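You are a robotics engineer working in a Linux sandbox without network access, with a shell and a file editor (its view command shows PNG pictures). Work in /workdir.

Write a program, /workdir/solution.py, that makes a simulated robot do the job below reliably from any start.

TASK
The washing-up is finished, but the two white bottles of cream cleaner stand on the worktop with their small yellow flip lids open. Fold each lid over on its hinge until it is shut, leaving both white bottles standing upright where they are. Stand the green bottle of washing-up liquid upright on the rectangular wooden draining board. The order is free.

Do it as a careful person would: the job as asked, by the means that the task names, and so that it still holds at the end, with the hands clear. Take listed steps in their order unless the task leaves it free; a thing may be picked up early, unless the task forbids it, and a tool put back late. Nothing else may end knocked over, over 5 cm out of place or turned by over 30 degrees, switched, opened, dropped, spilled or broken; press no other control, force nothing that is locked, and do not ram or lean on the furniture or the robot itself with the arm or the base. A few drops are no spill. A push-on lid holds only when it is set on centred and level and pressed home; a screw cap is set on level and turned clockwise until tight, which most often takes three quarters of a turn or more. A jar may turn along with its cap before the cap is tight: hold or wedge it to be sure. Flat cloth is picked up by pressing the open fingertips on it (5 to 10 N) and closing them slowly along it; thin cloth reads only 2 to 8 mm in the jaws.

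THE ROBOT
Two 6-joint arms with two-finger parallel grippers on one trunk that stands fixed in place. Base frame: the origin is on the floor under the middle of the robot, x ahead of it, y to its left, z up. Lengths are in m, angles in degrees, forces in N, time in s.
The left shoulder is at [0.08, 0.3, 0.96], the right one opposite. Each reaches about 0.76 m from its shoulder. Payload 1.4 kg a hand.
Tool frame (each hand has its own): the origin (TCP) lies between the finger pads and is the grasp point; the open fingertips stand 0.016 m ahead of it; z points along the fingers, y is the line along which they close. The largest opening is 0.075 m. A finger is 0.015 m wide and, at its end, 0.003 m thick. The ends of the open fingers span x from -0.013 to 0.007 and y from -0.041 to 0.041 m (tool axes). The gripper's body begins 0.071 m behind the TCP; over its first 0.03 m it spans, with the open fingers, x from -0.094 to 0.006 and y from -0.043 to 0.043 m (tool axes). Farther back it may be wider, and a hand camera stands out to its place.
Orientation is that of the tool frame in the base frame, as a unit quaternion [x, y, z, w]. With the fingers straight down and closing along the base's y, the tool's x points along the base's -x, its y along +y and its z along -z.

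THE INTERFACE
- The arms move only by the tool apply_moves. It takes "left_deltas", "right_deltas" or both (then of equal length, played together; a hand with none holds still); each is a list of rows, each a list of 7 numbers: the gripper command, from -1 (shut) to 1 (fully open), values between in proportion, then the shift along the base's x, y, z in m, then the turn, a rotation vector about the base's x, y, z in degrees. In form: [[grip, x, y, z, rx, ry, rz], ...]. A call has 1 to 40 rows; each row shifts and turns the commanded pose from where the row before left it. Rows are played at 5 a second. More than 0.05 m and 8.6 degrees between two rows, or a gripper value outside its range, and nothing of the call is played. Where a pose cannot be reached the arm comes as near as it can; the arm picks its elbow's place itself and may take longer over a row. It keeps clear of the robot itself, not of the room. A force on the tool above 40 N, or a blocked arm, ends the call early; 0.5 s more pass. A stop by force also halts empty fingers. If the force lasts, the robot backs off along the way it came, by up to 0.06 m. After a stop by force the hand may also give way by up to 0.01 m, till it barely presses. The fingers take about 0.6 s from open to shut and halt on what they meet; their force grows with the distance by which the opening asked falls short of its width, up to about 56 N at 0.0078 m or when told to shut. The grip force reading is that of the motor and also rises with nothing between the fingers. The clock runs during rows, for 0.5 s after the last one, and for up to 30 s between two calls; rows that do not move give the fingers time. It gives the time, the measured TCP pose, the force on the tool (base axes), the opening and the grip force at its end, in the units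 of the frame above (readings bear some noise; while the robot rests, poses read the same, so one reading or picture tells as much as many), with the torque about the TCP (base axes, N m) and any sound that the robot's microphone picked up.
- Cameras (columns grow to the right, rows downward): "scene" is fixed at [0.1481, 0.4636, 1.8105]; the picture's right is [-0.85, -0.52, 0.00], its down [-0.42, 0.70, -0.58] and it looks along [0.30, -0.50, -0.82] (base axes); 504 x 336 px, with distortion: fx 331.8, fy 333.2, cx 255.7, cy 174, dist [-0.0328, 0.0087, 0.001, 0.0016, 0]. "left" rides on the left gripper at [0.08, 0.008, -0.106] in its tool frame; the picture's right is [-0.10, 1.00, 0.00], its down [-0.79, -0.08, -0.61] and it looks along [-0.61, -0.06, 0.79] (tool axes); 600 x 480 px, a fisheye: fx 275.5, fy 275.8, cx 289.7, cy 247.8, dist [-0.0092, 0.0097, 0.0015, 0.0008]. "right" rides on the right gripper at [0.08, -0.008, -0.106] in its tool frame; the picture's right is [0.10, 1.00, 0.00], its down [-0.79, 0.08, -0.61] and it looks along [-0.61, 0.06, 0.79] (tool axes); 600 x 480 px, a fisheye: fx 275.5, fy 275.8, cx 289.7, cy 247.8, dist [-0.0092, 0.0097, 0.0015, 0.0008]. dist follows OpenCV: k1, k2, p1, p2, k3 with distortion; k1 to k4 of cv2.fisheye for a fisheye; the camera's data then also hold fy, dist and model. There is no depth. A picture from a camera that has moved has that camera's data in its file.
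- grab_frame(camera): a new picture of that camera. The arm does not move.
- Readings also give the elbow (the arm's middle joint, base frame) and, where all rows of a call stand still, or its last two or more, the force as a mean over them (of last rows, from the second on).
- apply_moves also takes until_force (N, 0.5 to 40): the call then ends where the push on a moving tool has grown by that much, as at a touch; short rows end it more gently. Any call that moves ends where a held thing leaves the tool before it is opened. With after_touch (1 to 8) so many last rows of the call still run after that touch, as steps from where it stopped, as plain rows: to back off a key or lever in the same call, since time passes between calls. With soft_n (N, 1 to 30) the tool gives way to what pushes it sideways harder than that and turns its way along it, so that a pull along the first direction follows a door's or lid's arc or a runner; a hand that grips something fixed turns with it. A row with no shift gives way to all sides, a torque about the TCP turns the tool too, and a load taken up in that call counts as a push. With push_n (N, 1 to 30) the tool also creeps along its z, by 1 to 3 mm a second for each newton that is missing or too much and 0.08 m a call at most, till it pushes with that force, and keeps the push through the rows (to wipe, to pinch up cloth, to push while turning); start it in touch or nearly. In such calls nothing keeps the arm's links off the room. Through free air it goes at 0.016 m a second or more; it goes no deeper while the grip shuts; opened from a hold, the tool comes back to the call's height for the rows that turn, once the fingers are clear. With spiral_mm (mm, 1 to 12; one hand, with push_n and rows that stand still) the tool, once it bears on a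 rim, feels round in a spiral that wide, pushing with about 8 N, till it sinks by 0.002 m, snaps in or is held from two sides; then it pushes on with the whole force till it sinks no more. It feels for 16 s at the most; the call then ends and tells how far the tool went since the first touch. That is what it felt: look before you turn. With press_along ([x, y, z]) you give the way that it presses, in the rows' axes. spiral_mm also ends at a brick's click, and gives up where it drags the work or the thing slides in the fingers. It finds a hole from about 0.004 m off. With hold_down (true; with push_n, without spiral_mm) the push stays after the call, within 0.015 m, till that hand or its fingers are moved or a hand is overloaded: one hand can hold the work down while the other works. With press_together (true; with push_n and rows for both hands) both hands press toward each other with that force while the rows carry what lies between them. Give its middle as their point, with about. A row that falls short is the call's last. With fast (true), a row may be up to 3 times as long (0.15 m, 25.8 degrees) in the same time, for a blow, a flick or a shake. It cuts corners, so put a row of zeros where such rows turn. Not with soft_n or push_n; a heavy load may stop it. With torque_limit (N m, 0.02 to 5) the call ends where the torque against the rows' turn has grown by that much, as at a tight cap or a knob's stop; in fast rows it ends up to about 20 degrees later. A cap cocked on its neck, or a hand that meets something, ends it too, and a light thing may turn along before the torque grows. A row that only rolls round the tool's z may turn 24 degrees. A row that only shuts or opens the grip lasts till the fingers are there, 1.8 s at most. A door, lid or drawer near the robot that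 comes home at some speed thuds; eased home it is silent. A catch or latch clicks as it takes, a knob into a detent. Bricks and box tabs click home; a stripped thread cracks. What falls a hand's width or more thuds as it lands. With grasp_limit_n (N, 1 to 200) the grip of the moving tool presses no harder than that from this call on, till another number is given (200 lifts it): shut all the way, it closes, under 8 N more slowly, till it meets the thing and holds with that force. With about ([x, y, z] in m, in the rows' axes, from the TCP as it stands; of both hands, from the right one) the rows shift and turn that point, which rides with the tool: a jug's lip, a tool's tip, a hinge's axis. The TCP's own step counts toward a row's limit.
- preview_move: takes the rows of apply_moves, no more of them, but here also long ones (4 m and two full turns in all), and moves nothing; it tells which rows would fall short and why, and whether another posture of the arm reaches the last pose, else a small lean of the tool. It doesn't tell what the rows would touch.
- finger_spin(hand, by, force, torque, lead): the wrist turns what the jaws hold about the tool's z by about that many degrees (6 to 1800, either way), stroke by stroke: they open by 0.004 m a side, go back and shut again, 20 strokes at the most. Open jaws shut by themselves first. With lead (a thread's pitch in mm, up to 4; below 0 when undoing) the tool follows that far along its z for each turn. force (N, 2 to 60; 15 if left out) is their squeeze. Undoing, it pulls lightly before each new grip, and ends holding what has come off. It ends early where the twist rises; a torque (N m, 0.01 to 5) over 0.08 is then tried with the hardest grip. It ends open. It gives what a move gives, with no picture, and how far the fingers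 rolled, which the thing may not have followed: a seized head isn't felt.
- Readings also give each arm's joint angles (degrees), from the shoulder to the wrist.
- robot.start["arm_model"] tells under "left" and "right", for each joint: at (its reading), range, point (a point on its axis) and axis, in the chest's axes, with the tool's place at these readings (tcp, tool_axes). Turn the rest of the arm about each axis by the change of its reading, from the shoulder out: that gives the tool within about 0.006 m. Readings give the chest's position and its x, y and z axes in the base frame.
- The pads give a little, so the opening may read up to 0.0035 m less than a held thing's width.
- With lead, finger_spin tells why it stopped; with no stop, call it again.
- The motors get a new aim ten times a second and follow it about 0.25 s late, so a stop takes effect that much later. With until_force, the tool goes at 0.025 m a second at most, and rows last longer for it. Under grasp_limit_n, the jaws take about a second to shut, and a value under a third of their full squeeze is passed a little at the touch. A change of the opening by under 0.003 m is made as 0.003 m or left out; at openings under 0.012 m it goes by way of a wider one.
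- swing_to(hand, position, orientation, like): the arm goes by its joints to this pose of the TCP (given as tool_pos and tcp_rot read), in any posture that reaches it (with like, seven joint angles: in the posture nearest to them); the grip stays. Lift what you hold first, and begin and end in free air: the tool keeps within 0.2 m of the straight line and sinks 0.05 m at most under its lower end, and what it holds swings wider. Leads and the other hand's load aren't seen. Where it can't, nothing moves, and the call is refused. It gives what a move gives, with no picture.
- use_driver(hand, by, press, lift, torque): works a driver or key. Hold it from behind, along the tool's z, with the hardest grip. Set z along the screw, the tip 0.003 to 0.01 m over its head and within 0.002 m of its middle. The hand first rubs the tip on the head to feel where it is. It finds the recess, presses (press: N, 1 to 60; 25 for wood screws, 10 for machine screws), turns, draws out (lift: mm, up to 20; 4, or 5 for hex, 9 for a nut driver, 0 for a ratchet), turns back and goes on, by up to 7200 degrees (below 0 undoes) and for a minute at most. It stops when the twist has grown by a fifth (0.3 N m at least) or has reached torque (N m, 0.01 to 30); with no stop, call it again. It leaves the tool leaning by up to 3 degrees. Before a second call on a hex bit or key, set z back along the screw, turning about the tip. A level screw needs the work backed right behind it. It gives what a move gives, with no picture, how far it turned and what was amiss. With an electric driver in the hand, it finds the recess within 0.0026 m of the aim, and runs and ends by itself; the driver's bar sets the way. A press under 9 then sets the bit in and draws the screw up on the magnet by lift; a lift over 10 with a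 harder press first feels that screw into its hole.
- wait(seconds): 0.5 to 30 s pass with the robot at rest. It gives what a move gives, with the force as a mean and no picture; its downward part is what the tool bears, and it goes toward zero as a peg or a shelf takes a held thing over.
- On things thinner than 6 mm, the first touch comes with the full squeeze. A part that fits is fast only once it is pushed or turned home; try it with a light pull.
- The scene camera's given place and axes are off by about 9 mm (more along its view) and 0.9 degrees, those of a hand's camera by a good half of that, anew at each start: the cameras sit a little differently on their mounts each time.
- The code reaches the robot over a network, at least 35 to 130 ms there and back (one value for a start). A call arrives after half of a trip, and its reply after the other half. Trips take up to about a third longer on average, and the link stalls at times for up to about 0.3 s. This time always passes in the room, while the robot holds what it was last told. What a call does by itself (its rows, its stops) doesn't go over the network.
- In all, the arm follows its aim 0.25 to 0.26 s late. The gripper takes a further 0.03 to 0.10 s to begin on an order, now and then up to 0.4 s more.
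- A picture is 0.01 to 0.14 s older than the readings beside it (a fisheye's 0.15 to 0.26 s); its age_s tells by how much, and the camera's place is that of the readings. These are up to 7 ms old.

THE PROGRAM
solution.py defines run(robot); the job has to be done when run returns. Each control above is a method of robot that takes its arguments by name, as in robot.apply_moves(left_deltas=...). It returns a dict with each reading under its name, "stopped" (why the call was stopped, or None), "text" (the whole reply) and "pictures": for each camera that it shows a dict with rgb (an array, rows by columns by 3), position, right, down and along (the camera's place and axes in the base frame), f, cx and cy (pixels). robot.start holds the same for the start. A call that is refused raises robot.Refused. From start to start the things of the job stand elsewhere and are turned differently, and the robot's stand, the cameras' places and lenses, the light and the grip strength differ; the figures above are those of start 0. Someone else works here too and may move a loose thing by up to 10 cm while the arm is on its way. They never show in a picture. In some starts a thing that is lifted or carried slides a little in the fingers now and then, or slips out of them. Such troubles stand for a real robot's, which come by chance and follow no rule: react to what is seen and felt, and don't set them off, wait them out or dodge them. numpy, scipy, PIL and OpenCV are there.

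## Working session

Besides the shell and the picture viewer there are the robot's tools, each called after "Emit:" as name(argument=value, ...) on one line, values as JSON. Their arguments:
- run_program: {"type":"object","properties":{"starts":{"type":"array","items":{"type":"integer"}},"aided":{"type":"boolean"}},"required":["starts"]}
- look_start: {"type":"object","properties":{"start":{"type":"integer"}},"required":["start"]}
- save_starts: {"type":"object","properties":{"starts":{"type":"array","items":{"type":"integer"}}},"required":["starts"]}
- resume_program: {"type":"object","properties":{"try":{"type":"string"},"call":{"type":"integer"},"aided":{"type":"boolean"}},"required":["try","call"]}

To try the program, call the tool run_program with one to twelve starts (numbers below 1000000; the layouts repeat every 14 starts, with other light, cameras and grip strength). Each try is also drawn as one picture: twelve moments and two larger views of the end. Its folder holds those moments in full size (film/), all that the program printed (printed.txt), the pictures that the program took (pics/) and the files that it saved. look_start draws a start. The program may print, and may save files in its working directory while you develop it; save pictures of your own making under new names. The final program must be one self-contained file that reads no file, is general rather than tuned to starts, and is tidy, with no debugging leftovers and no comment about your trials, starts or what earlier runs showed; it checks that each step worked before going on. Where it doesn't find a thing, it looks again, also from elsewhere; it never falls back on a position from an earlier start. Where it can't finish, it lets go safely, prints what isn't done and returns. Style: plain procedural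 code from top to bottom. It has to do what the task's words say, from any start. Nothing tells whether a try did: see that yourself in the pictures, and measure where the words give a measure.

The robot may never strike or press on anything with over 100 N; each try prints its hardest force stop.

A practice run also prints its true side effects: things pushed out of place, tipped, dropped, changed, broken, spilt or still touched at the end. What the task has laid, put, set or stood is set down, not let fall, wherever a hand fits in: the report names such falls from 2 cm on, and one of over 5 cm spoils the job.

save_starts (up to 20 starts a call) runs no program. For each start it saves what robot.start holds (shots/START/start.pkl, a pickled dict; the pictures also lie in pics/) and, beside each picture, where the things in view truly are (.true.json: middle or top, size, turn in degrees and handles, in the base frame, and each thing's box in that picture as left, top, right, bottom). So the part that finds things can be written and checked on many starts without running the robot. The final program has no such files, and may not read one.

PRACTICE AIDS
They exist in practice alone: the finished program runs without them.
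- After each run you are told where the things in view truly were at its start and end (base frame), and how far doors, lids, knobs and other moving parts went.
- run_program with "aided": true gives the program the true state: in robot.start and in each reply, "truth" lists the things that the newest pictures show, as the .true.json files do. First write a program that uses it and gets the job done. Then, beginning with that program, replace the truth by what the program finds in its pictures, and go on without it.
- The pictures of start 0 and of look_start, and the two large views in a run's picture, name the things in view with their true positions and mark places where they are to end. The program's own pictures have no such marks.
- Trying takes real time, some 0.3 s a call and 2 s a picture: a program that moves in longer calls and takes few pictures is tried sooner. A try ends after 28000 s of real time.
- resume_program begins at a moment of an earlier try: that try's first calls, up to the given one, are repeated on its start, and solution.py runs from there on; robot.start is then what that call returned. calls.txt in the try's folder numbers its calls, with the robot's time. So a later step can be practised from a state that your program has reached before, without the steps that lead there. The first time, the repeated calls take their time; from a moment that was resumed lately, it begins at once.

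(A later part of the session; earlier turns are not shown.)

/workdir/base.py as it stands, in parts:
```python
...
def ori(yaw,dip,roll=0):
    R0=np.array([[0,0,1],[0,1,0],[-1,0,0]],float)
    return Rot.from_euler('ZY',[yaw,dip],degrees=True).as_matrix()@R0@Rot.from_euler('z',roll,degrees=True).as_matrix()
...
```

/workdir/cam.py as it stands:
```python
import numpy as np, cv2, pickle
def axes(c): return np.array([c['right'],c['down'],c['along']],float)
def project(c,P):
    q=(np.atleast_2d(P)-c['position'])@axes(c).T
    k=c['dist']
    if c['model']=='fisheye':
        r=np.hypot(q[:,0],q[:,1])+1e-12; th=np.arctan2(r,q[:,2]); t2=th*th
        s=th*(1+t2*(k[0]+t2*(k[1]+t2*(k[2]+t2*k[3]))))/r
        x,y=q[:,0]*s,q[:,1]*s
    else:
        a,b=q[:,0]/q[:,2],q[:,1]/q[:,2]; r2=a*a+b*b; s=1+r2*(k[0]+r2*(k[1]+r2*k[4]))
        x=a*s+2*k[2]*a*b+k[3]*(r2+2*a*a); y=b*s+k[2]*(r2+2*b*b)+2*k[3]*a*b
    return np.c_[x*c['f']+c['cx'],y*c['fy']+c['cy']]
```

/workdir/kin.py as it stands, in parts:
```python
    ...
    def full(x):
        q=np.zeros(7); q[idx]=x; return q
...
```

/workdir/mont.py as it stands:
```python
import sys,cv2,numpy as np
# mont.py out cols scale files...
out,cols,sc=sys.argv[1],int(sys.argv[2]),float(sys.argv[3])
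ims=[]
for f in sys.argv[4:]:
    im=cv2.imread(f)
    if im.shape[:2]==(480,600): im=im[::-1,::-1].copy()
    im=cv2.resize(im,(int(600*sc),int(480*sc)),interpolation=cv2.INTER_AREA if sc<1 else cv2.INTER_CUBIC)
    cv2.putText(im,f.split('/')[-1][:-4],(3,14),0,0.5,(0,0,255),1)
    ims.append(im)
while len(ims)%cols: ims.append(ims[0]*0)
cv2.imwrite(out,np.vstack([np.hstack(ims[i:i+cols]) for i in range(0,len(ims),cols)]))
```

Emit:
run_program(starts=[1,3,4,6,7,8,10,11,12,13], aided=true)

```text
start 1: the program ran to its end; ended at 24 s after 26 calls; force stops 0; side effects: none; picture: runs/004_start1/film.png
truly, at the start (base frame, m): cream cleaner flip lid middle [0.517, 0.17, 1.122], turned to 120.0 degrees (shut 0.0, open 150.0); second cream cleaner flip lid middle [0.497, -0.03, 1.122], turned to 120.0 degrees (shut 0.0, open 150.0); washing-up liquid middle [0.498, -0.241, 1.012], turned 124.0 degrees; draining board middle [0.75, -0.09, 0.91], turned -90.0 degrees; cream cleaner middle [0.55, 0.17, 1.003], turned 90.0 degrees; end top drawer middle [0.61, -0.277, 0.735], slid to 0.0 (shut 0.0, open 0.4); cream cleaner middle [0.53, -0.03, 1.003], turned 90.0 degrees; sink cupboard right door middle [0.423, 0.198, 0.481], turned to 0.0 degrees (shut 0.0, open 100.0)
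truly, at the end (base frame, m): cream cleaner flip lid middle [0.517, 0.17, 1.122], turned to 120.0 degrees (shut 0.0, open 150.0); second cream cleaner flip lid middle [0.497, -0.03, 1.122], turned to 120.0 degrees (shut 0.0, open 150.0); washing-up liquid middle [0.498, -0.241, 1.012], turned 124.0 degrees; draining board middle [0.75, -0.09, 0.91], turned -90.0 degrees; cream cleaner middle [0.53, -0.03, 1.003], turned 90.0 degrees; cream cleaner middle [0.55, 0.17, 1.003], turned 90.0 degrees; wooden spatula middle [0.702, 0.017, 1.056], turned 164.0 degrees; magnetic card middle [0.457, -0.598, 1.13], turned -180.0 degrees; enamel jug middle [0.706, -0.01, 1.02], turned -148.0 degrees; magnetic note pad middle [0.476, -0.598, 1.291], turned -180.0 degrees; pastry brush middle [0.751, -0.023, 1.05], turned -67.0 degrees; wooden spoon middle [0.755, 0.041, 1.06], turned 63.0 degrees; magnetic card middle [0.541, -0.598, 1.135], turned 180.0 degrees
truly, parts that move: cream cleaner flip lid turns from 0 (shut) to 150 (open) degrees: 120 at the start, 120 to 120 on the way, 120 at the end; second cream cleaner flip lid turns from 0 (shut) to 150 (open) degrees: 120 at the start, 120 to 120 on the way, 120 at the end; end top drawer slides from 0 (shut) to 400 (open) mm: 0 at the start, 0 to 0 on the way, 0 at the end; sink cupboard right door turns from 0 (shut) to 100 (open) degrees: 0 at the start, 0 to 0 on the way, 0 at the end; microwave timer turns from 0 (shut) to 280 (open) degrees: 0 at the start, 0 to 0 on the way, 0 at the end

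start 3: the program ran to its end; ended at 24 s after 26 calls; force stops 0; side effects: none; picture: runs/004_start3/film.png
truly, at the start (base frame, m): cream cleaner flip lid middle [0.517, 0.264, 1.122], turned to 120.0 degrees (shut 0.0, open 150.0); second cream cleaner flip lid middle [0.497, 0.064, 1.122], turned to 120.0 degrees (shut 0.0, open 150.0); washing-up liquid middle [0.521, -0.265, 1.012], turned -9.0 degrees; draining board middle [0.75, 0.004, 0.91], turned -90.0 degrees; cream cleaner middle [0.55, 0.264, 1.003], turned 90.0 degrees; magnetic card middle [0.457, -0.398, 1.13], turned -180.0 degrees; cream cleaner middle [0.53, 0.064, 1.003], turned 90.0 degrees; magnetic card middle [0.541, -0.398, 1.135], turned 180.0 degrees; end top drawer middle [0.61, -0.077, 0.735], slid to 0.0 (shut 0.0, open 0.4); sink cupboard right door middle [0.423, 0.398, 0.481], turned to 0.0 degrees (shut 0.0, open 100.0)
truly, at the end (base frame, m): cream cleaner flip lid middle [0.517, 0.264, 1.122], turned to 120.0 degrees (shut 0.0, open 150.0); second cream cleaner flip lid middle [0.497, 0.064, 1.122], turned to 120.0 degrees (shut 0.0, open 150.0); washing-up liquid middle [0.521, -0.265, 1.012], turned -9.0 degrees; draining board middle [0.75, 0.004, 0.91], turned -90.0 degrees; magnetic card middle [0.457, -0.398, 1.13], turned -180.0 degrees; cream cleaner middle [0.53, 0.064, 1.003], turned 90.0 degrees; magnetic note pad middle [0.476, -0.398, 1.291], turned -180.0 degrees; magnetic card middle [0.541, -0.398, 1.135], turned 180.0 degrees; cream cleaner middle [0.55, 0.264, 1.003], turned 90.0 degrees; magnetic card middle [0.445, -0.398, 1.425], turned -180.0 degrees; wooden spatula middle [0.702, 0.111, 1.056], turned 164.0 degrees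; enamel jug middle [0.706, 0.084, 1.02], turned -148.0 degrees; magnetic landscape picture middle [0.618, -0.398, 1.274], turned -180.0 degrees; pastry brush middle [0.751, 0.071, 1.05], turned -67.0 degrees; wooden spoon middle [0.755, 0.135, 1.06], turned 63.0 degrees; magnetic card middle [0.458, -0.398, 1.506], turned -180.0 degrees
truly, parts that move: cream cleaner flip lid turns from 0 (shut) to 150 (open) degrees: 120 at the start, 120 to 120 on the way, 120 at the end; second cream cleaner flip lid turns from 0 (shut) to 150 (open) degrees: 120 at the start, 120 to 120 on the way, 120 at the end; end top drawer slides from 0 (shut) to 400 (open) mm: 0 at the start, 0 to 0 on the way, 0 at the end; sink cupboard right door turns from 0 (shut) to 100 (open) degrees: 0 at the start, 0 to 0 on the way, 0 at the end

start 4: the program ran to its end; ended at 25 s after 26 calls; force stops 0; side effects: none; picture: runs/004_start4/film.png
truly, at the start (base frame, m): cream cleaner flip lid middle [0.517, 0.141, 1.122], turned to 120.0 degrees (shut 0.0, open 150.0); second cream cleaner flip lid middle [0.497, -0.059, 1.122], turned to 120.0 degrees (shut 0.0, open 150.0); washing-up liquid middle [0.514, -0.214, 1.012], turned -156.0 degrees; draining board middle [0.75, -0.119, 0.91], turned -90.0 degrees; magnetic card middle [0.457, -0.398, 1.13], turned -180.0 degrees; cream cleaner middle [0.55, 0.141, 1.003], turned 90.0 degrees; cream cleaner middle [0.53, -0.059, 1.003], turned 90.0 degrees; magnetic card middle [0.541, -0.398, 1.135], turned 180.0 degrees; end top drawer middle [0.61, -0.077, 0.735], slid to 0.0 (shut 0.0, open 0.4); sink cupboard right door middle [0.423, 0.398, 0.481], turned to 0.0 degrees (shut 0.0, open 100.0)
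truly, at the end (base frame, m): cream cleaner flip lid middle [0.517, 0.141, 1.122], turned to 120.0 degrees (shut 0.0, open 150.0); second cream cleaner flip lid middle [0.497, -0.059, 1.122], turned to 120.0 degrees (shut 0.0, open 150.0); washing-up liquid middle [0.514, -0.214, 1.012], turned -156.0 degrees; draining board middle [0.75, -0.119, 0.91], turned -90.0 degrees; cream cleaner middle [0.53, -0.059, 1.003], turned 90.0 degrees; magnetic card middle [0.457, -0.398, 1.13], turned -180.0 degrees; cream cleaner middle [0.55, 0.141, 1.003], turned 90.0 degrees; magnetic note pad middle [0.476, -0.398, 1.291], turned -180.0 degrees; magnetic card middle [0.541, -0.398, 1.135], turned 180.0 degrees; wooden spatula middle [0.702, -0.012, 1.056], turned 164.0 degrees; magnetic card middle [0.445, -0.398, 1.425], turned -180.0 degrees; enamel jug middle [0.706, -0.039, 1.02], turned -148.0 degrees; pastry brush middle [0.751, -0.052, 1.05], turned -67.0 degrees; wooden spoon middle [0.755, 0.012, 1.06], turned 63.0 degrees; magnetic landscape picture middle [0.618, -0.398, 1.274], turned -180.0 degrees; fork middle [0.774, 0.146, 0.992], turned 68.0 degrees
truly, parts that move: cream cleaner flip lid turns from 0 (shut) to 150 (open) degrees: 120 at the start, 120 to 120 on the way, 120 at the end; second cream cleaner flip lid turns from 0 (shut) to 150 (open) degrees: 120 at the start, 120 to 120 on the way, 120 at the end; end top drawer slides from 0 (shut) to 400 (open) mm: 0 at the start, 0 to 0 on the way, 0 at the end; sink cupboard right door turns from 0 (shut) to 100 (open) degrees: 0 at the start, 0 to 0 on the way, 0 at the end

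start 6: the program ran to its end; ended at 24 s after 26 calls; force stops 0; side effects: none; picture: runs/004_start6/film.png
truly, at the start (base frame, m): cream cleaner flip lid middle [0.467, 0.093, 1.122], turned to 120.0 degrees (shut 0.0, open 150.0); second cream cleaner flip lid middle [0.447, -0.107, 1.122], turned to 120.0 degrees (shut 0.0, open 150.0); washing-up liquid middle [0.459, -0.332, 1.013], turned -36.0 degrees; draining board middle [0.7, -0.167, 0.91], turned -90.0 degrees; magnetic card middle [0.407, -0.448, 1.13], turned -180.0 degrees; magnetic card middle [0.491, -0.448, 1.135], turned 180.0 degrees; cream cleaner middle [0.48, -0.107, 1.003], turned 90.0 degrees; cream cleaner middle [0.5, 0.093, 1.003], turned 90.0 degrees; magnetic note pad middle [0.426, -0.448, 1.291], turned -180.0 degrees; magnetic card middle [0.652, -0.448, 1.121], turned 180.0 degrees; magnetic landscape picture middle [0.568, -0.448, 1.274], turned -180.0 degrees; wooden spatula middle [0.652, -0.06, 1.056], turned 164.0 degrees; enamel jug middle [0.656, -0.087, 1.02], turned -148.0 degrees; pastry brush middle [0.701, -0.1, 1.05], turned -67.0 degrees; end top drawer middle [0.56, -0.127, 0.735], slid to 0.0 (shut 0.0, open 0.4); wooden spoon middle [0.705, -0.036, 1.06], turned 63.0 degrees
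truly, at the end (base frame, m): cream cleaner flip lid middle [0.467, 0.093, 1.122], turned to 120.0 degrees (shut 0.0, open 150.0); second cream cleaner flip lid middle [0.447, -0.107, 1.122], turned to 120.0 degrees (shut 0.0, open 150.0); washing-up liquid middle [0.458, -0.331, 1.013], turned -36.0 degrees; draining board middle [0.7, -0.167, 0.91], turned -90.0 degrees; cream cleaner middle [0.48, -0.107, 1.003], turned 90.0 degrees; magnetic card middle [0.407, -0.448, 1.13], turned -180.0 degrees; cream cleaner middle [0.5, 0.093, 1.003], turned 90.0 degrees; magnetic note pad middle [0.426, -0.448, 1.291], turned -180.0 degrees; magnetic card middle [0.491, -0.448, 1.135], turned 180.0 degrees; wooden spatula middle [0.652, -0.06, 1.056], turned 164.0 degrees; magnetic card middle [0.395, -0.448, 1.425], turned -180.0 degrees; enamel jug middle [0.656, -0.087, 1.02], turned -148.0 degrees; magnetic landscape picture middle [0.568, -0.448, 1.274], turned -180.0 degrees; pastry brush middle [0.701, -0.1, 1.05], turned -67.0 degrees; wooden spoon middle [0.705, -0.036, 1.06], turned 63.0 degrees; magnetic card middle [0.652, -0.448, 1.121], turned 180.0 degrees
truly, parts that move: cream cleaner flip lid turns from 0 (shut) to 150 (open) degrees: 120 at the start, 120 to 120 on the way, 120 at the end; second cream cleaner flip lid turns from 0 (shut) to 150 (open) degrees: 120 at the start, 120 to 120 on the way, 120 at the end; end top drawer slides from 0 (shut) to 400 (open) mm: 0 at the start, 0 to 0 on the way, 0 at the end

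start 7: the program ran to its end; ended at 26 s after 26 calls; force stops 0; side effects: none; picture: runs/004_start7/film.png
truly, at the start (base frame, m): cream cleaner flip lid middle [0.517, 0.21, 1.122], turned to 120.0 degrees (shut 0.0, open 150.0); second cream cleaner flip lid middle [0.497, 0.01, 1.122], turned to 120.0 degrees (shut 0.0, open 150.0); washing-up liquid middle [0.459, -0.127, 1.012], turned -64.0 degrees; draining board middle [0.75, -0.05, 0.91], turned -90.0 degrees; cream cleaner middle [0.55, 0.21, 1.003], turned 90.0 degrees; end top drawer middle [0.61, -0.277, 0.735], slid to 0.0 (shut 0.0, open 0.4); cream cleaner middle [0.53, 0.01, 1.003], turned 90.0 degrees; sink cupboard right door middle [0.423, 0.198, 0.481], turned to 0.0 degrees (shut 0.0, open 100.0)
truly, at the end (base frame, m): cream cleaner flip lid middle [0.517, 0.21, 1.122], turned to 120.0 degrees (shut 0.0, open 150.0); second cream cleaner flip lid middle [0.497, 0.01, 1.122], turned to 120.0 degrees (shut 0.0, open 150.0); washing-up liquid middle [0.459, -0.127, 1.012], turned -64.0 degrees; draining board middle [0.75, -0.05, 0.91], turned -90.0 degrees; cream cleaner middle [0.53, 0.01, 1.003], turned 90.0 degrees; cream cleaner middle [0.55, 0.21, 1.003], turned 90.0 degrees; wooden spatula middle [0.702, 0.057, 1.056], turned 164.0 degrees; magnetic card middle [0.457, -0.598, 1.13], turned -180.0 degrees; enamel jug middle [0.706, 0.03, 1.02], turned -148.0 degrees; pastry brush middle [0.751, 0.017, 1.05], turned -67.0 degrees; wooden spoon middle [0.755, 0.081, 1.06], turned 63.0 degrees; magnetic note pad middle [0.476, -0.598, 1.291], turned -180.0 degrees; magnetic card middle [0.541, -0.598, 1.135], turned 180.0 degrees; fork middle [0.774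, 0.215, 0.992], turned 68.0 degrees
truly, parts that move: cream cleaner flip lid turns from 0 (shut) to 150 (open) degrees: 120 at the start, 120 to 120 on the way, 120 at the end; second cream cleaner flip lid turns from 0 (shut) to 150 (open) degrees: 120 at the start, 120 to 120 on the way, 120 at the end; end top drawer slides from 0 (shut) to 400 (open) mm: 0 at the start, 0 to 0 on the way, 0 at the end; sink cupboard right door turns from 0 (shut) to 100 (open) degrees: 0 at the start, 0 to 0 on the way, 0 at the end; microwave timer turns from 0 (shut) to 280 (open) degrees: 0 at the start, 0 to 0 on the way, 0 at the end

start 8: the program ran to its end; ended at 24 s after 26 calls; force stops 0; side effects: none; picture: runs/004_start8/film.png
truly, at the start (base frame, m): cream cleaner flip lid middle [0.5, 0.27, 1.122], turned to 120.0 degrees (shut 0.0, open 150.0); second cream cleaner flip lid middle [0.48, 0.07, 1.122], turned to 120.0 degrees (shut 0.0, open 150.0); washing-up liquid middle [0.405, -0.195, 1.012], turned -48.0 degrees; draining board middle [0.733, 0.01, 0.91], turned -90.0 degrees; magnetic card middle [0.491, -0.448, 1.135], turned 180.0 degrees; magnetic card middle [0.652, -0.448, 1.121], turned 180.0 degrees; magnetic landscape picture middle [0.568, -0.448, 1.274], turned -180.0 degrees; magnetic note pad middle [0.426, -0.448, 1.291], turned -180.0 degrees; cream cleaner middle [0.533, 0.27, 1.003], turned 90.0 degrees; end top drawer middle [0.56, -0.127, 0.735], slid to 0.0 (shut 0.0, open 0.4); magnetic card middle [0.781, -0.448, 1.222], turned -180.0 degrees; cream cleaner middle [0.513, 0.07, 1.003], turned 90.0 degrees; magnetic card middle [0.719, -0.448, 1.369], turned 180.0 degrees; magnetic card middle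 [0.395, -0.448, 1.425], turned -180.0 degrees; magnetic card middle [0.788, -0.448, 1.326], turned 180.0 degrees; pastry brush middle [0.734, 0.077, 1.05], turned -67.0 degrees
truly, at the end (base frame, m): cream cleaner flip lid middle [0.5, 0.27, 1.122], turned to 120.0 degrees (shut 0.0, open 150.0); second cream cleaner flip lid middle [0.48, 0.07, 1.122], turned to 120.0 degrees (shut 0.0, open 150.0); washing-up liquid middle [0.405, -0.195, 1.012], turned -48.0 degrees; draining board middle [0.733, 0.01, 0.91], turned -90.0 degrees; cream cleaner middle [0.513, 0.07, 1.003], turned 90.0 degrees; magnetic card middle [0.407, -0.448, 1.13], turned -180.0 degrees; cream cleaner middle [0.533, 0.27, 1.003], turned 90.0 degrees; magnetic note pad middle [0.426, -0.448, 1.291], turned -180.0 degrees; magnetic card middle [0.491, -0.448, 1.135], turned 180.0 degrees; wooden spatula middle [0.685, 0.117, 1.056], turned 164.0 degrees; magnetic card middle [0.395, -0.448, 1.425], turned -180.0 degrees; magnetic landscape picture middle [0.568, -0.448, 1.274], turned -180.0 degrees; enamel jug middle [0.689, 0.09, 1.02], turned -148.0 degrees; pastry brush middle [0.734, 0.077, 1.05], turned -67.0 degrees; wooden spoon middle [0.738, 0.141, 1.06], turned 63.0 degrees; magnetic card middle [0.652, -0.448, 1.121], turned 180.0 degrees
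truly, parts that move: cream cleaner flip lid turns from 0 (shut) to 150 (open) degrees: 120 at the start, 120 to 120 on the way, 120 at the end; second cream cleaner flip lid turns from 0 (shut) to 150 (open) degrees: 120 at the start, 120 to 120 on the way, 120 at the end; end top drawer slides from 0 (shut) to 400 (open) mm: 0 at the start, 0 to 0 on the way, 0 at the end; microwave timer turns from 0 (shut) to 280 (open) degrees: 0 at the start, 0 to 0 on the way, 0 at the end

start 10: the program ran to its end; ended at 25 s after 26 calls; force stops 0; side effects: none; picture: runs/004_start10/film.png
truly, at the start (base frame, m): cream cleaner flip lid middle [0.517, 0.149, 1.122], turned to 120.0 degrees (shut 0.0, open 150.0); second cream cleaner flip lid middle [0.497, -0.051, 1.122], turned to 120.0 degrees (shut 0.0, open 150.0); washing-up liquid middle [0.412, -0.22, 1.012], turned 46.0 degrees; draining board middle [0.75, -0.111, 0.91], turned -90.0 degrees; magnetic card middle [0.457, -0.398, 1.13], turned -180.0 degrees; magnetic card middle [0.541, -0.398, 1.135], turned 180.0 degrees; magnetic card middle [0.702, -0.398, 1.121], turned 180.0 degrees; cream cleaner middle [0.53, -0.051, 1.003], turned 90.0 degrees; magnetic note pad middle [0.476, -0.398, 1.291], turned -180.0 degrees; magnetic landscape picture middle [0.618, -0.398, 1.274], turned -180.0 degrees; cream cleaner middle [0.55, 0.149, 1.003], turned 90.0 degrees; wooden spatula middle [0.702, -0.004, 1.056], turned 164.0 degrees; pastry brush middle [0.751, -0.044, 1.05], turned -67.0 degrees; enamel jug middle [0.706, -0.031, 1.02], turned -148.0 degrees; end top drawer middle [0.61, -0.077, 0.735], slid to 0.0 (shut 0.0, open 0.4); magnetic card middle [0.831, -0.398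, 1.222], turned -180.0 degrees
truly, at the end (base frame, m): cream cleaner flip lid middle [0.517, 0.149, 1.122], turned to 120.0 degrees (shut 0.0, open 150.0); second cream cleaner flip lid middle [0.497, -0.051, 1.122], turned to 120.0 degrees (shut 0.0, open 150.0); washing-up liquid middle [0.412, -0.22, 1.012], turned 46.0 degrees; draining board middle [0.75, -0.111, 0.91], turned -90.0 degrees; cream cleaner middle [0.53, -0.051, 1.003], turned 90.0 degrees; magnetic card middle [0.457, -0.398, 1.13], turned -180.0 degrees; cream cleaner middle [0.55, 0.149, 1.003], turned 90.0 degrees; magnetic note pad middle [0.476, -0.398, 1.291], turned -180.0 degrees; magnetic card middle [0.541, -0.398, 1.135], turned 180.0 degrees; wooden spatula middle [0.702, -0.004, 1.056], turned 164.0 degrees; magnetic card middle [0.445, -0.398, 1.425], turned -180.0 degrees; enamel jug middle [0.706, -0.031, 1.02], turned -148.0 degrees; pastry brush middle [0.751, -0.044, 1.05], turned -67.0 degrees; wooden spoon middle [0.755, 0.02, 1.06], turned 63.0 degrees; magnetic landscape picture middle [0.618, -0.398, 1.274], turned -180.0 degrees; fork middle [0.774, 0.154, 0.992], turned 68.0 degrees
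truly, parts that move: cream cleaner flip lid turns from 0 (shut) to 150 (open) degrees: 120 at the start, 120 to 120 on the way, 120 at the end; second cream cleaner flip lid turns from 0 (shut) to 150 (open) degrees: 120 at the start, 120 to 120 on the way, 120 at the end; end top drawer slides from 0 (shut) to 400 (open) mm: 0 at the start, 0 to 0 on the way, 0 at the end

start 11: the program ran to its end; ended at 27 s after 26 calls; force stops 0; side effects: none; picture: runs/004_start11/film.png
truly, at the start (base frame, m): cream cleaner flip lid middle [0.517, 0.351, 1.122], turned to 120.0 degrees (shut 0.0, open 150.0); second cream cleaner flip lid middle [0.497, 0.151, 1.122], turned to 120.0 degrees (shut 0.0, open 150.0); washing-up liquid middle [0.497, -0.141, 1.012], turned 98.0 degrees; draining board middle [0.75, 0.091, 0.91], turned -90.0 degrees; cream cleaner middle [0.55, 0.351, 1.003], turned 90.0 degrees; cream cleaner middle [0.53, 0.151, 1.003], turned 90.0 degrees; magnetic card middle [0.457, -0.498, 1.13], turned -180.0 degrees; end top drawer middle [0.61, -0.177, 0.735], slid to 0.0 (shut 0.0, open 0.4); sink cupboard right door middle [0.423, 0.298, 0.481], turned to 0.0 degrees (shut 0.0, open 100.0); wooden spatula middle [0.702, 0.198, 1.056], turned 164.0 degrees
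truly, at the end (base frame, m): cream cleaner flip lid middle [0.517, 0.351, 1.122], turned to 120.0 degrees (shut 0.0, open 150.0); second cream cleaner flip lid middle [0.497, 0.151, 1.122], turned to 120.0 degrees (shut 0.0, open 150.0); washing-up liquid middle [0.497, -0.141, 1.012], turned 98.0 degrees; draining board middle [0.75, 0.091, 0.91], turned -90.0 degrees; cream cleaner middle [0.53, 0.151, 1.003], turned 90.0 degrees; magnetic card middle [0.457, -0.498, 1.13], turned -180.0 degrees; cream cleaner middle [0.55, 0.351, 1.003], turned 90.0 degrees; magnetic note pad middle [0.476, -0.498, 1.291], turned -180.0 degrees; magnetic card middle [0.541, -0.498, 1.135], turned 180.0 degrees; wooden spatula middle [0.702, 0.198, 1.056], turned 164.0 degrees; enamel jug middle [0.706, 0.171, 1.02], turned -148.0 degrees; pastry brush middle [0.751, 0.158, 1.05], turned -67.0 degrees; magnetic card middle [0.445, -0.498, 1.425], turned -180.0 degrees; wooden spoon middle [0.755, 0.222, 1.06], turned 63.0 degrees; magnetic landscape picture middle [0.618, -0.498, 1.274], turned -180.0 degrees
truly, parts that move: cream cleaner flip lid turns from 0 (shut) to 150 (open) degrees: 120 at the start, 120 to 120 on the way, 120 at the end; second cream cleaner flip lid turns from 0 (shut) to 150 (open) degrees: 120 at the start, 120 to 120 on the way, 120 at the end; end top drawer slides from 0 (shut) to 400 (open) mm: 0 at the start, 0 to 0 on the way, 0 at the end; sink cupboard right door turns from 0 (shut) to 100 (open) degrees: 0 at the start, 0 to 0 on the way, 0 at the end; microwave timer turns from 0 (shut) to 280 (open) degrees: 0 at the start, 0 to 0 on the way, 0 at the end

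start 12: the program ran to its end; ended at 27 s after 26 calls; force stops 0; side effects: none; picture: runs/004_start12/film.png
truly, at the start (base frame, m): cream cleaner flip lid middle [0.517, 0.023, 1.122], turned to 120.0 degrees (shut 0.0, open 150.0); second cream cleaner flip lid middle [0.497, -0.177, 1.122], turned to 120.0 degrees (shut 0.0, open 150.0); washing-up liquid middle [0.437, -0.333, 1.012], turned 117.0 degrees; draining board middle [0.75, -0.237, 0.91], turned -90.0 degrees; cream cleaner middle [0.53, -0.177, 1.003], turned 90.0 degrees; end top drawer middle [0.61, -0.177, 0.735], slid to 0.0 (shut 0.0, open 0.4); cream cleaner middle [0.55, 0.023, 1.003], turned 90.0 degrees; magnetic card middle [0.457, -0.498, 1.13], turned -180.0 degrees; sink cupboard right door middle [0.423, 0.298, 0.481], turned to 0.0 degrees (shut 0.0, open 100.0); magnetic card middle [0.541, -0.498, 1.135], turned 180.0 degrees; wooden spatula middle [0.702, -0.13, 1.056], turned 164.0 degrees
truly, at the end (base frame, m): cream cleaner flip lid middle [0.517, 0.023, 1.122], turned to 120.0 degrees (shut 0.0, open 150.0); second cream cleaner flip lid middle [0.497, -0.177, 1.122], turned to 120.0 degrees (shut 0.0, open 150.0); washing-up liquid middle [0.437, -0.333, 1.012], turned 117.0 degrees; draining board middle [0.75, -0.237, 0.91], turned -90.0 degrees; cream cleaner middle [0.53, -0.177, 1.003], turned 90.0 degrees; cream cleaner middle [0.55, 0.023, 1.003], turned 90.0 degrees; magnetic card middle [0.457, -0.498, 1.13], turned -180.0 degrees; wooden spatula middle [0.702, -0.13, 1.056], turned 164.0 degrees; magnetic note pad middle [0.476, -0.498, 1.291], turned -180.0 degrees; magnetic card middle [0.541, -0.498, 1.135], turned 180.0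 degrees; enamel jug middle [0.706, -0.157, 1.02], turned -148.0 degrees; pastry brush middle [0.751, -0.17, 1.05], turned -67.0 degrees; wooden spoon middle [0.755, -0.106, 1.06], turned 63.0 degrees; magnetic card middle [0.445, -0.498, 1.425], turned -180.0 degrees; fork middle [0.774, 0.028, 0.992], turned 68.0 degrees; magnetic landscape picture middle [0.618, -0.498, 1.274], turned -180.0 degrees
truly, parts that move: cream cleaner flip lid turns from 0 (shut) to 150 (open) degrees: 120 at the start, 120 to 120 on the way, 120 at the end; second cream cleaner flip lid turns from 0 (shut) to 150 (open) degrees: 120 at the start, 120 to 120 on the way, 120 at the end; end top drawer slides from 0 (shut) to 400 (open) mm: 0 at the start, 0 to 0 on the way, 0 at the end; sink cupboard right door turns from 0 (shut) to 100 (open) degrees: 0 at the start, 0 to 0 on the way, 0 at the end; microwave timer turns from 0 (shut) to 280 (open) degrees: 0 at the start, 0 to 0 on the way, 0 at the end

start 13: the program ran to its end; ended at 24 s after 26 calls; force stops 0; side effects: none; picture: runs/004_start13/film.png
truly, at the start (base frame, m): cream cleaner flip lid middle [0.517, 0.087, 1.122], turned to 120.0 degrees (shut 0.0, open 150.0); second cream cleaner flip lid middle [0.497, -0.113, 1.122], turned to 120.0 degrees (shut 0.0, open 150.0); washing-up liquid middle [0.404, -0.269, 1.012], turned -59.0 degrees; draining board middle [0.75, -0.173, 0.91], turned -90.0 degrees; magnetic card middle [0.457, -0.498, 1.13], turned -180.0 degrees; cream cleaner middle [0.55, 0.087, 1.003], turned 90.0 degrees; cream cleaner middle [0.53, -0.113, 1.003], turned 90.0 degrees; magnetic card middle [0.541, -0.498, 1.135], turned 180.0 degrees; end top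 drawer middle [0.61, -0.177, 0.735], slid to 0.0 (shut 0.0, open 0.4); sink cupboard right door middle [0.423, 0.298, 0.481], turned to 0.0 degrees (shut 0.0, open 100.0)
truly, at the end (base frame, m): cream cleaner flip lid middle [0.517, 0.087, 1.122], turned to 120.0 degrees (shut 0.0, open 150.0); second cream cleaner flip lid middle [0.497, -0.113, 1.122], turned to 120.0 degrees (shut 0.0, open 150.0); washing-up liquid middle [0.404, -0.269, 1.012], turned -59.0 degrees; draining board middle [0.75, -0.173, 0.91], turned -90.0 degrees; cream cleaner middle [0.53, -0.113, 1.003], turned 90.0 degrees; cream cleaner middle [0.55, 0.087, 1.003], turned 90.0 degrees; magnetic card middle [0.457, -0.498, 1.13], turned -180.0 degrees; magnetic note pad middle [0.476, -0.498, 1.291], turned -180.0 degrees; wooden spatula middle [0.702, -0.066, 1.056], turned 164.0 degrees; magnetic card middle [0.541, -0.498, 1.135], turned 180.0 degrees; enamel jug middle [0.706, -0.093, 1.02], turned -148.0 degrees; pastry brush middle [0.751, -0.106, 1.05], turned -67.0 degrees; wooden spoon middle [0.755, -0.042, 1.06], turned 63.0 degrees; magnetic card middle [0.445, -0.498, 1.425], turned -180.0 degrees; fork middle [0.774, 0.092, 0.992], turned 68.0 degrees; magnetic landscape picture middle [0.618, -0.498, 1.274], turned -180.0 degrees
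truly, parts that move: cream cleaner flip lid turns from 0 (shut) to 150 (open) degrees: 120 at the start, 120 to 120 on the way, 120 at the end; second cream cleaner flip lid turns from 0 (shut) to 150 (open) degrees: 120 at the start, 120 to 120 on the way, 120 at the end; end top drawer slides from 0 (shut) to 400 (open) mm: 0 at the start, 0 to 0 on the way, 0 at the end; sink cupboard right door turns from 0 (shut) to 100 (open) degrees: 0 at the start, 0 to 0 on the way, 0 at the end
```

```bash
cd /workdir
cat > vis.py <<'EOF'
import numpy as np, cv2, pickle
from scipy.spatial.transform import Rotation as Rot
from scipy.optimize import least_squares
from scipy.ndimage import map_coordinates
from scipy.spatial import ConvexHull
np.set_printoptions(precision=4,suppress=True,linewidth=170)
def project(cam,points):
    q=(np.atleast_2d(points)-cam['position'])@cam['axes'].T
    k=cam['dist']
    if cam['model']=='fisheye':
        r=np.hypot(q[:,0],q[:,1])+1e-12; th=np.arctan2(r,q[:,2]); t2=th*th
        s=th*(1+t2*(k[0]+t2*(k[1]+t2*(k[2]+t2*k[3]))))/r
        x,y=q[:,0]*s,q[:,1]*s
    else:
        a,b=q[:,0]/q[:,2],q[:,1]/q[:,2]; r2=a*a+b*b; s=1+r2*(k[0]+r2*(k[1]+r2*k[4]))
        x=a*s+2*k[2]*a*b+k[3]*(r2+2*a*a); y=b*s+k[2]*(r2+2*b*b)+2*k[3]*a*b
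    return np.c_[x*cam['f']+cam['cx'],y*cam['fy']+cam['cy']]
def sample(img,uv):
    return map_coordinates(img,[uv[...,1],uv[...,0]],order=1,mode='nearest')
FINGER=np.array([[-0.0395,0,-0.03],[-0.0057,0,0.0175],[0.0069,0,0.016],[0.0069,0.0024,0.016],[0.0084,0.0062,-0.0126],[0.0084,0.0177,-0.04]])
def nominal(h):
    s=1 if h=='left' else -1
    al=np.array([-0.6094,-0.0597*s,0.7906]); ri=np.array([-0.0975*s,0.9952,0]); al/=np.linalg.norm(al); ri-=al*(ri@al); ri/=np.linalg.norm(ri)
    return np.array([0.0795,0.008*s,-0.1064]),np.array([ri,np.cross(al,ri),al])
def calibrate(pics,h,w=0.075):
    pos,axes=nominal(h); P=[];T=[]
    for s in(1,-1):
        Q=FINGER*[1,s,1]+[0,s*w/2,0]
        for i,n in enumerate([14,3,2,10,12]):
            P.append(Q[i]+((np.arange(n)+0.5)/n)[:,None]*(Q[i+1]-Q[i])); T.append(np.tile(s*(Q[i+1]-Q[i]),(n,1)))
    P=np.vstack(P);T=np.vstack(T)
    def outline(x):
        c=dict(pics[0],position=pos+x[:3]@axes,axes=axes@Rot.from_rotvec(x[3:]).as_matrix().T)
        uv=project(c,P); t=project(c,P+0.01*T)-uv; t/=np.linalg.norm(t,axis=1)[:,None]
        return uv,np.c_[t[:,1],-t[:,0]],c
    g=cv2.GaussianBlur(np.mean([p['rgb'].max(2) for p in pics],0).astype(np.float32),(0,0),0.8)
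    soft=cv2.GaussianBlur(np.sqrt(g),(0,0),2)
    def contrast(x):
        uv,n,_=outline(x); return np.minimum(sample(soft,uv+5*n)-sample(soft,uv-5*n),3).mean()
    side=np.arange(-.018,.0181,.003)
    x=max((np.array([a,b,c,0,0,0]) for a in side for b in side for c in np.arange(-.042,.0421,.006)),key=contrast)
    for L in(10,6,3):
        uv,n,_=outline(x); t=np.arange(-L,L+.01,.1); pr=uv[:,None]+t[None,:,None]*n[:,None]
        r=sample(g,pr+n[:,None])-sample(g,pr-n[:,None]); e=uv+t[r.argmax(1)][:,None]*n; ok=r.max(1)>8
        res=lambda x:np.r_[((outline(x)[0]-e)*n).sum(1)[ok],x[3:]/0.01]
        f=least_squares(res,x,loss='soft_l1',f_scale=0.5,x_scale=0.01); x=f.x
    c=outline(x)[2]
    return c['position'],c['axes'],x,(np.abs(f.fun[:-3])<1).sum()/len(P)
def load(run,name,mounts=None):
    d=pickle.load(open(f'/workdir/runs/{run}/{name}.pkl','rb')); c=d['pic']
    c['axes']=np.array([c['right'],c['down'],c['along']])
    if c['model']=='fisheye':
        h=min(('left','right'),key=lambda h:np.linalg.norm(np.array(d['r'][h+'_tool_pos'])-c['position'])); d['h']=h
        d['p']=np.array(d['r'][h+'_tool_pos']); d['R']=Rot.from_quat(d['r'][h+'_tcp_rot']).as_matrix()
        if mounts: c['position']=d['p']+d['R']@mounts[h][0]; c['axes']=mounts[h][1]@d['R'].T
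    return d
def greenness(rgb):
    r,g,b=np.moveaxis(cv2.GaussianBlur(rgb.astype(np.float32),(0,0),0.8),2,0)
    return (g-np.maximum(r,b))/(g+12)
def yellowness(rgb):
    r,g,b=np.moveaxis(cv2.GaussianBlur(rgb.astype(np.float32),(0,0),0.8),2,0)
    return (np.minimum(r,g)-b)/(np.maximum(r,g)+12)
def contour(rgb,mask,step=2):
    soft=cv2.GaussianBlur(mask.astype(np.float32),(0,0),1.5)
    cs=cv2.findContours(mask.astype(np.uint8),cv2.RETR_EXTERNAL,cv2.CHAIN_APPROX_NONE)[0]
    uv=np.vstack([c[::step,0] for c in cs]).astype(float)
    n=np.c_[sample(soft,uv-[1,0])-sample(soft,uv+[1,0]),sample(soft,uv-[0,1])-sample(soft,uv+[0,1])]
    n/=np.linalg.norm(n,axis=1)[:,None]+1e-9
    t=np.arange(-3,4.01,.5); pr=uv[:,None]+t[None,:,None]*n[:,None]
    col=np.stack([sample(rgb[...,i].astype(np.float32),pr) for i in range(3)],-1)
    d=col[:,-1]-col[:,0]; s=((col-col[:,:1])*d[:,None]).sum(2)/((d*d).sum(1)[:,None]+1e-6)
    off=4-np.trapezoid(np.clip(s,0,1),t,axis=1)
    ok=(uv>4).all(1)&(uv[:,0]<mask.shape[1]-5)&(uv[:,1]<mask.shape[0]-5)
    return (uv+off[:,None]*n)[ok]
def outside(cam,parts,pts):
    d=np.full(len(pts),1e9)
    for P in parts:
        eq=ConvexHull(project(cam,P)).equations
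        d=np.minimum(d,(pts@eq[:,:2].T+eq[:,2]).max(1))
    return d
ANG=np.linspace(0,2*np.pi,40,endpoint=False)
def ring(a,b,z,x=0): return np.c_[x+a*np.cos(ANG),b*np.sin(ANG),np.full(len(ANG),z)]
def draw(im,cam,parts,col=(0,0,255),k=1):
    m=np.zeros(im.shape[:2],np.uint8)
    for P in parts: cv2.fillConvexPoly(m,cv2.convexHull(np.round(((project(cam,P)+.5)*k-.5)*16).astype(np.int32)),255,8,4)
    cv2.drawContours(im,cv2.findContours(m,cv2.RETR_EXTERNAL,cv2.CHAIN_APPROX_NONE)[0],-1,col,1)
EOF
cat > t1.py <<'EOF'
from vis import *
import glob,time
M={}
for run in sorted(glob.glob('runs/004_*')):
    run=run[5:]; M[run]={}
    for h,ns in(('right',['homeR','g0','g1','b0']),('left',['homeL','w1a','w1b','w0a'])):
        pics=[load(run,n)['pic'] for n in ns]
        t=time.time();a=calibrate(pics,h);t=time.time()-t; M[run][h]=a[:2]
        s=[calibrate([p],h) for p in pics]
        tip=lambda m:(np.array([0,0,0.016])-m[0])@m[1].T
        print(run,h,np.round(a[2][:3]*1000,1),np.round(np.degrees(a[2][3:]),1),'%.2f'%a[3],'| single',[round(x[3],2) for x in s],np.round([1000*np.linalg.norm(tip(x)-tip(a)) for x in s],1))
for run,ns in (('003_start2',0),('003_start5',0)):
    M[run]={h:calibrate([load(run,n)['pic'] for n in ns],h)[:2] for h,ns in(('right',['right_grip1','g1','w0']),('left',['left_grip1','w2','w3']))}
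pickle.dump(M,open('mounts.pkl','wb')); print(t)
EOF
python3 t1.py | sed 's/np.float64//g'
```

```text
004_start1 right [  5.   -1.7 -10.3] [-0.1  0.6 -1. ] 0.99 | single [(0.98), (0.89), (0.9), (0.9)] [0.  0.1 0.2 0.3]
004_start1 left [-2.3  1.7 -4.2] [-0.4  0.1  0.3] 0.90 | single [(0.94), (0.88), (0.85), (0.8)] [0.1 0.1 0.1 0.3]
004_start10 right [-2.2 -0.1  7.1] [ 0.6 -0.  -0.2] 0.96 | single [(0.93), (0.98), (0.84), (0.98)] [0.1 0.1 0.7 0.1]
004_start10 left [-5.   1.6  6.4] [ 0.1  0.4 -0. ] 0.99 | single [(1.0), (0.9), (0.94), (0.87)] [0.1 0.1 0.4 0.2]
004_start11 right [-0.9 -5.8 11.9] [0.7 0.5 0. ] 0.99 | single [(0.96), (0.89), (0.78), (0.9)] [0.1 0.1 0.8 0.1]
004_start11 left [-1.7  1.  -5.2] [ 0.2 -0.5  0.2] 0.95 | single [(0.94), (0.94), (0.94), (0.9)] [0.1 0.  0.1 0.1]
004_start12 right [-1.  -5.3  1.3] [ 0.3  0.1 -0.3] 0.99 | single [(0.98), (0.96), (0.91), (0.8)] [0.  0.3 0.4 2.3]
004_start12 left [-2.3 -0.8  9. ] [-0.4 -0.1  0.2] 1.00 | single [(0.96), (0.9), (0.91), (0.98)] [0.1 0.1 0.3 0.3]
004_start13 right [0.3 4.7 0.7] [-0.1 -0.   0.1] 1.00 | single [(0.99), (0.99), (0.96), (1.0)] [0.  0.1 0.1 0.2]
004_start13 left [ 1.7 -3.9 -2.3] [-0.4  0.1  0.1] 0.95 | single [(0.9), (0.88), (0.84), (0.96)] [0.1 0.4 0.4 0.3]
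004_start3 right [-2.2 -3.7 -0.4] [ 0.   0.7 -0.3] 0.98 | single [(0.94), (0.96), (0.96), (0.98)] [0.1 0.  0.1 0.1]
004_start3 left [-2.   0.8  2.6] [-0.1 -0.1  0.1] 0.93 | single [(0.91), (0.95), (0.89), (0.94)] [0.2 0.  0.2 0.3]
004_start4 right [-0.  0. -0.] [ 0. -0.  0.] 0.48 | single [(0.48), (0.45), (0.44), (0.48)] [0. 0. 0. 0.]
004_start4 left [ 1.5 -3.9 -6.6] [-0.7 -0.1  0.1] 0.98 | single [(0.95), (0.9), (0.91), (0.95)] [0.2 0.2 0.3 0.1]
004_start6 right [-3.7  2.3  1. ] [ 0.4  0.6 -0.2] 0.96 | single [(0.89), (0.93), (0.96), (0.94)] [0.5 0.2 0.1 0.3]
004_start6 left [3.2 1.8 8. ] [-0.2  0.1 -0.1] 1.00 | single [(0.95), (0.89), (0.9), (0.99)] [0.2 0.5 0.4 0.1]
004_start7 right [2.5 1.9 9.8] [-0.2 -0.6  0.1] 0.99 | single [(0.96), (0.9), (0.84), (0.9)] [0.  0.  0.1 0.1]
004_start7 left [-3.   2.3 -3.1] [-0.4  0.5  0.1] 0.99 | single [(0.99), (0.95), (0.95), (0.96)] [0.1 0.1 0.5 0.5]
004_start8 right [3.9 2.7 3.7] [-0.   0.1 -0.2] 1.00 | single [(1.0), (0.98), (0.85), (0.99)] [0.3 0.4 0.2 0.1]
004_start8 left [-2.1 -2.9  7.3] [-0.1  0.3  0.1] 0.94 | single [(0.96), (0.94), (0.93), (0.87)] [0.  0.  0.1 0.1]
0.27564311027526855
```

```bash
cd /workdir && cat >> vis.py <<'EOF'
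def solve(misfit,x,prior,sigma,widths=(8,4,2,1,1)):
    x=np.array(x,float); sigma=np.array(sigma,float)
    for width in widths:
        for _ in range(2):
            r=misfit(x)
            J=np.array([(misfit(x+d)-r)*100 for d in np.diag(sigma)/100]).T
            w=1/(1+(r/width)**2)**2/width**2
            x+=sigma*np.linalg.solve(J.T@(w[:,None]*J)+np.eye(len(x)),(prior-x)/sigma-J.T@(w*r))
    return x,misfit(x)
EOF
python3 - <<'EOF'
import re
s=open('/workdir/vis.py').read()
s=s.replace("""        res=lambda x:np.r_[((outline(x)[0]-e)*n).sum(1)[ok],x[3:]/0.01]
        f=least_squares(res,x,loss='soft_l1',f_scale=0.5,x_scale=0.01); x=f.x""","""        x,f=solve(lambda x:((outline(x)[0]-e)*n).sum(1)[ok],x,0,[.02,.02,.03,.01,.01,.01],(L/2,L/4))""").replace("np.abs(f.fun[:-3])","np.abs(f)")
open('/workdir/vis.py','w').write(s)
EOF
python3 t1.py | sed 's/np.float64//g' | grep start4
python3 -c "
from vis import *
out=[]
for run,n in [('004_start4','homeR'),('004_start12','homeR'),('004_start11','homeL'),('004_start7','g0'),('004_start3','b0'),('004_start13','g1'),('004_start6','w0b'),('004_start8','w1b')]:
    c=load(run,n)['pic']; im=c['rgb'][:,:,::-1].copy()
    for m,col in((greenness(c['rgb'])>0.15,(255,0,255)),(yellowness(c['rgb'])>0.42,(0,0,255))):
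        cv2.drawContours(im,cv2.findContours(m.astype(np.uint8),cv2.RETR_LIST,cv2.CHAIN_APPROX_NONE)[0],-1,col,1)
    out.append(im[::-1,::-1][100:,60:540])
cv2.imwrite('tmp/a.png',np.vstack([np.hstack(out[:4]),np.hstack(out[4:])]))
"
```

```text
004_start4 right [-1.1  2.4 -2.7] [ 0.   0.3 -0.1] 0.98 | single [(0.95), (0.96), (0.95), (0.98)] [0.1 0.  0.3 0. ]
004_start4 left [ 1.9 -4.  -6.7] [-0.6 -0.1  0.2] 0.96 | single [(0.95), (0.91), (0.91), (0.95)] [0.3 0.1 0.2 0. ]
```

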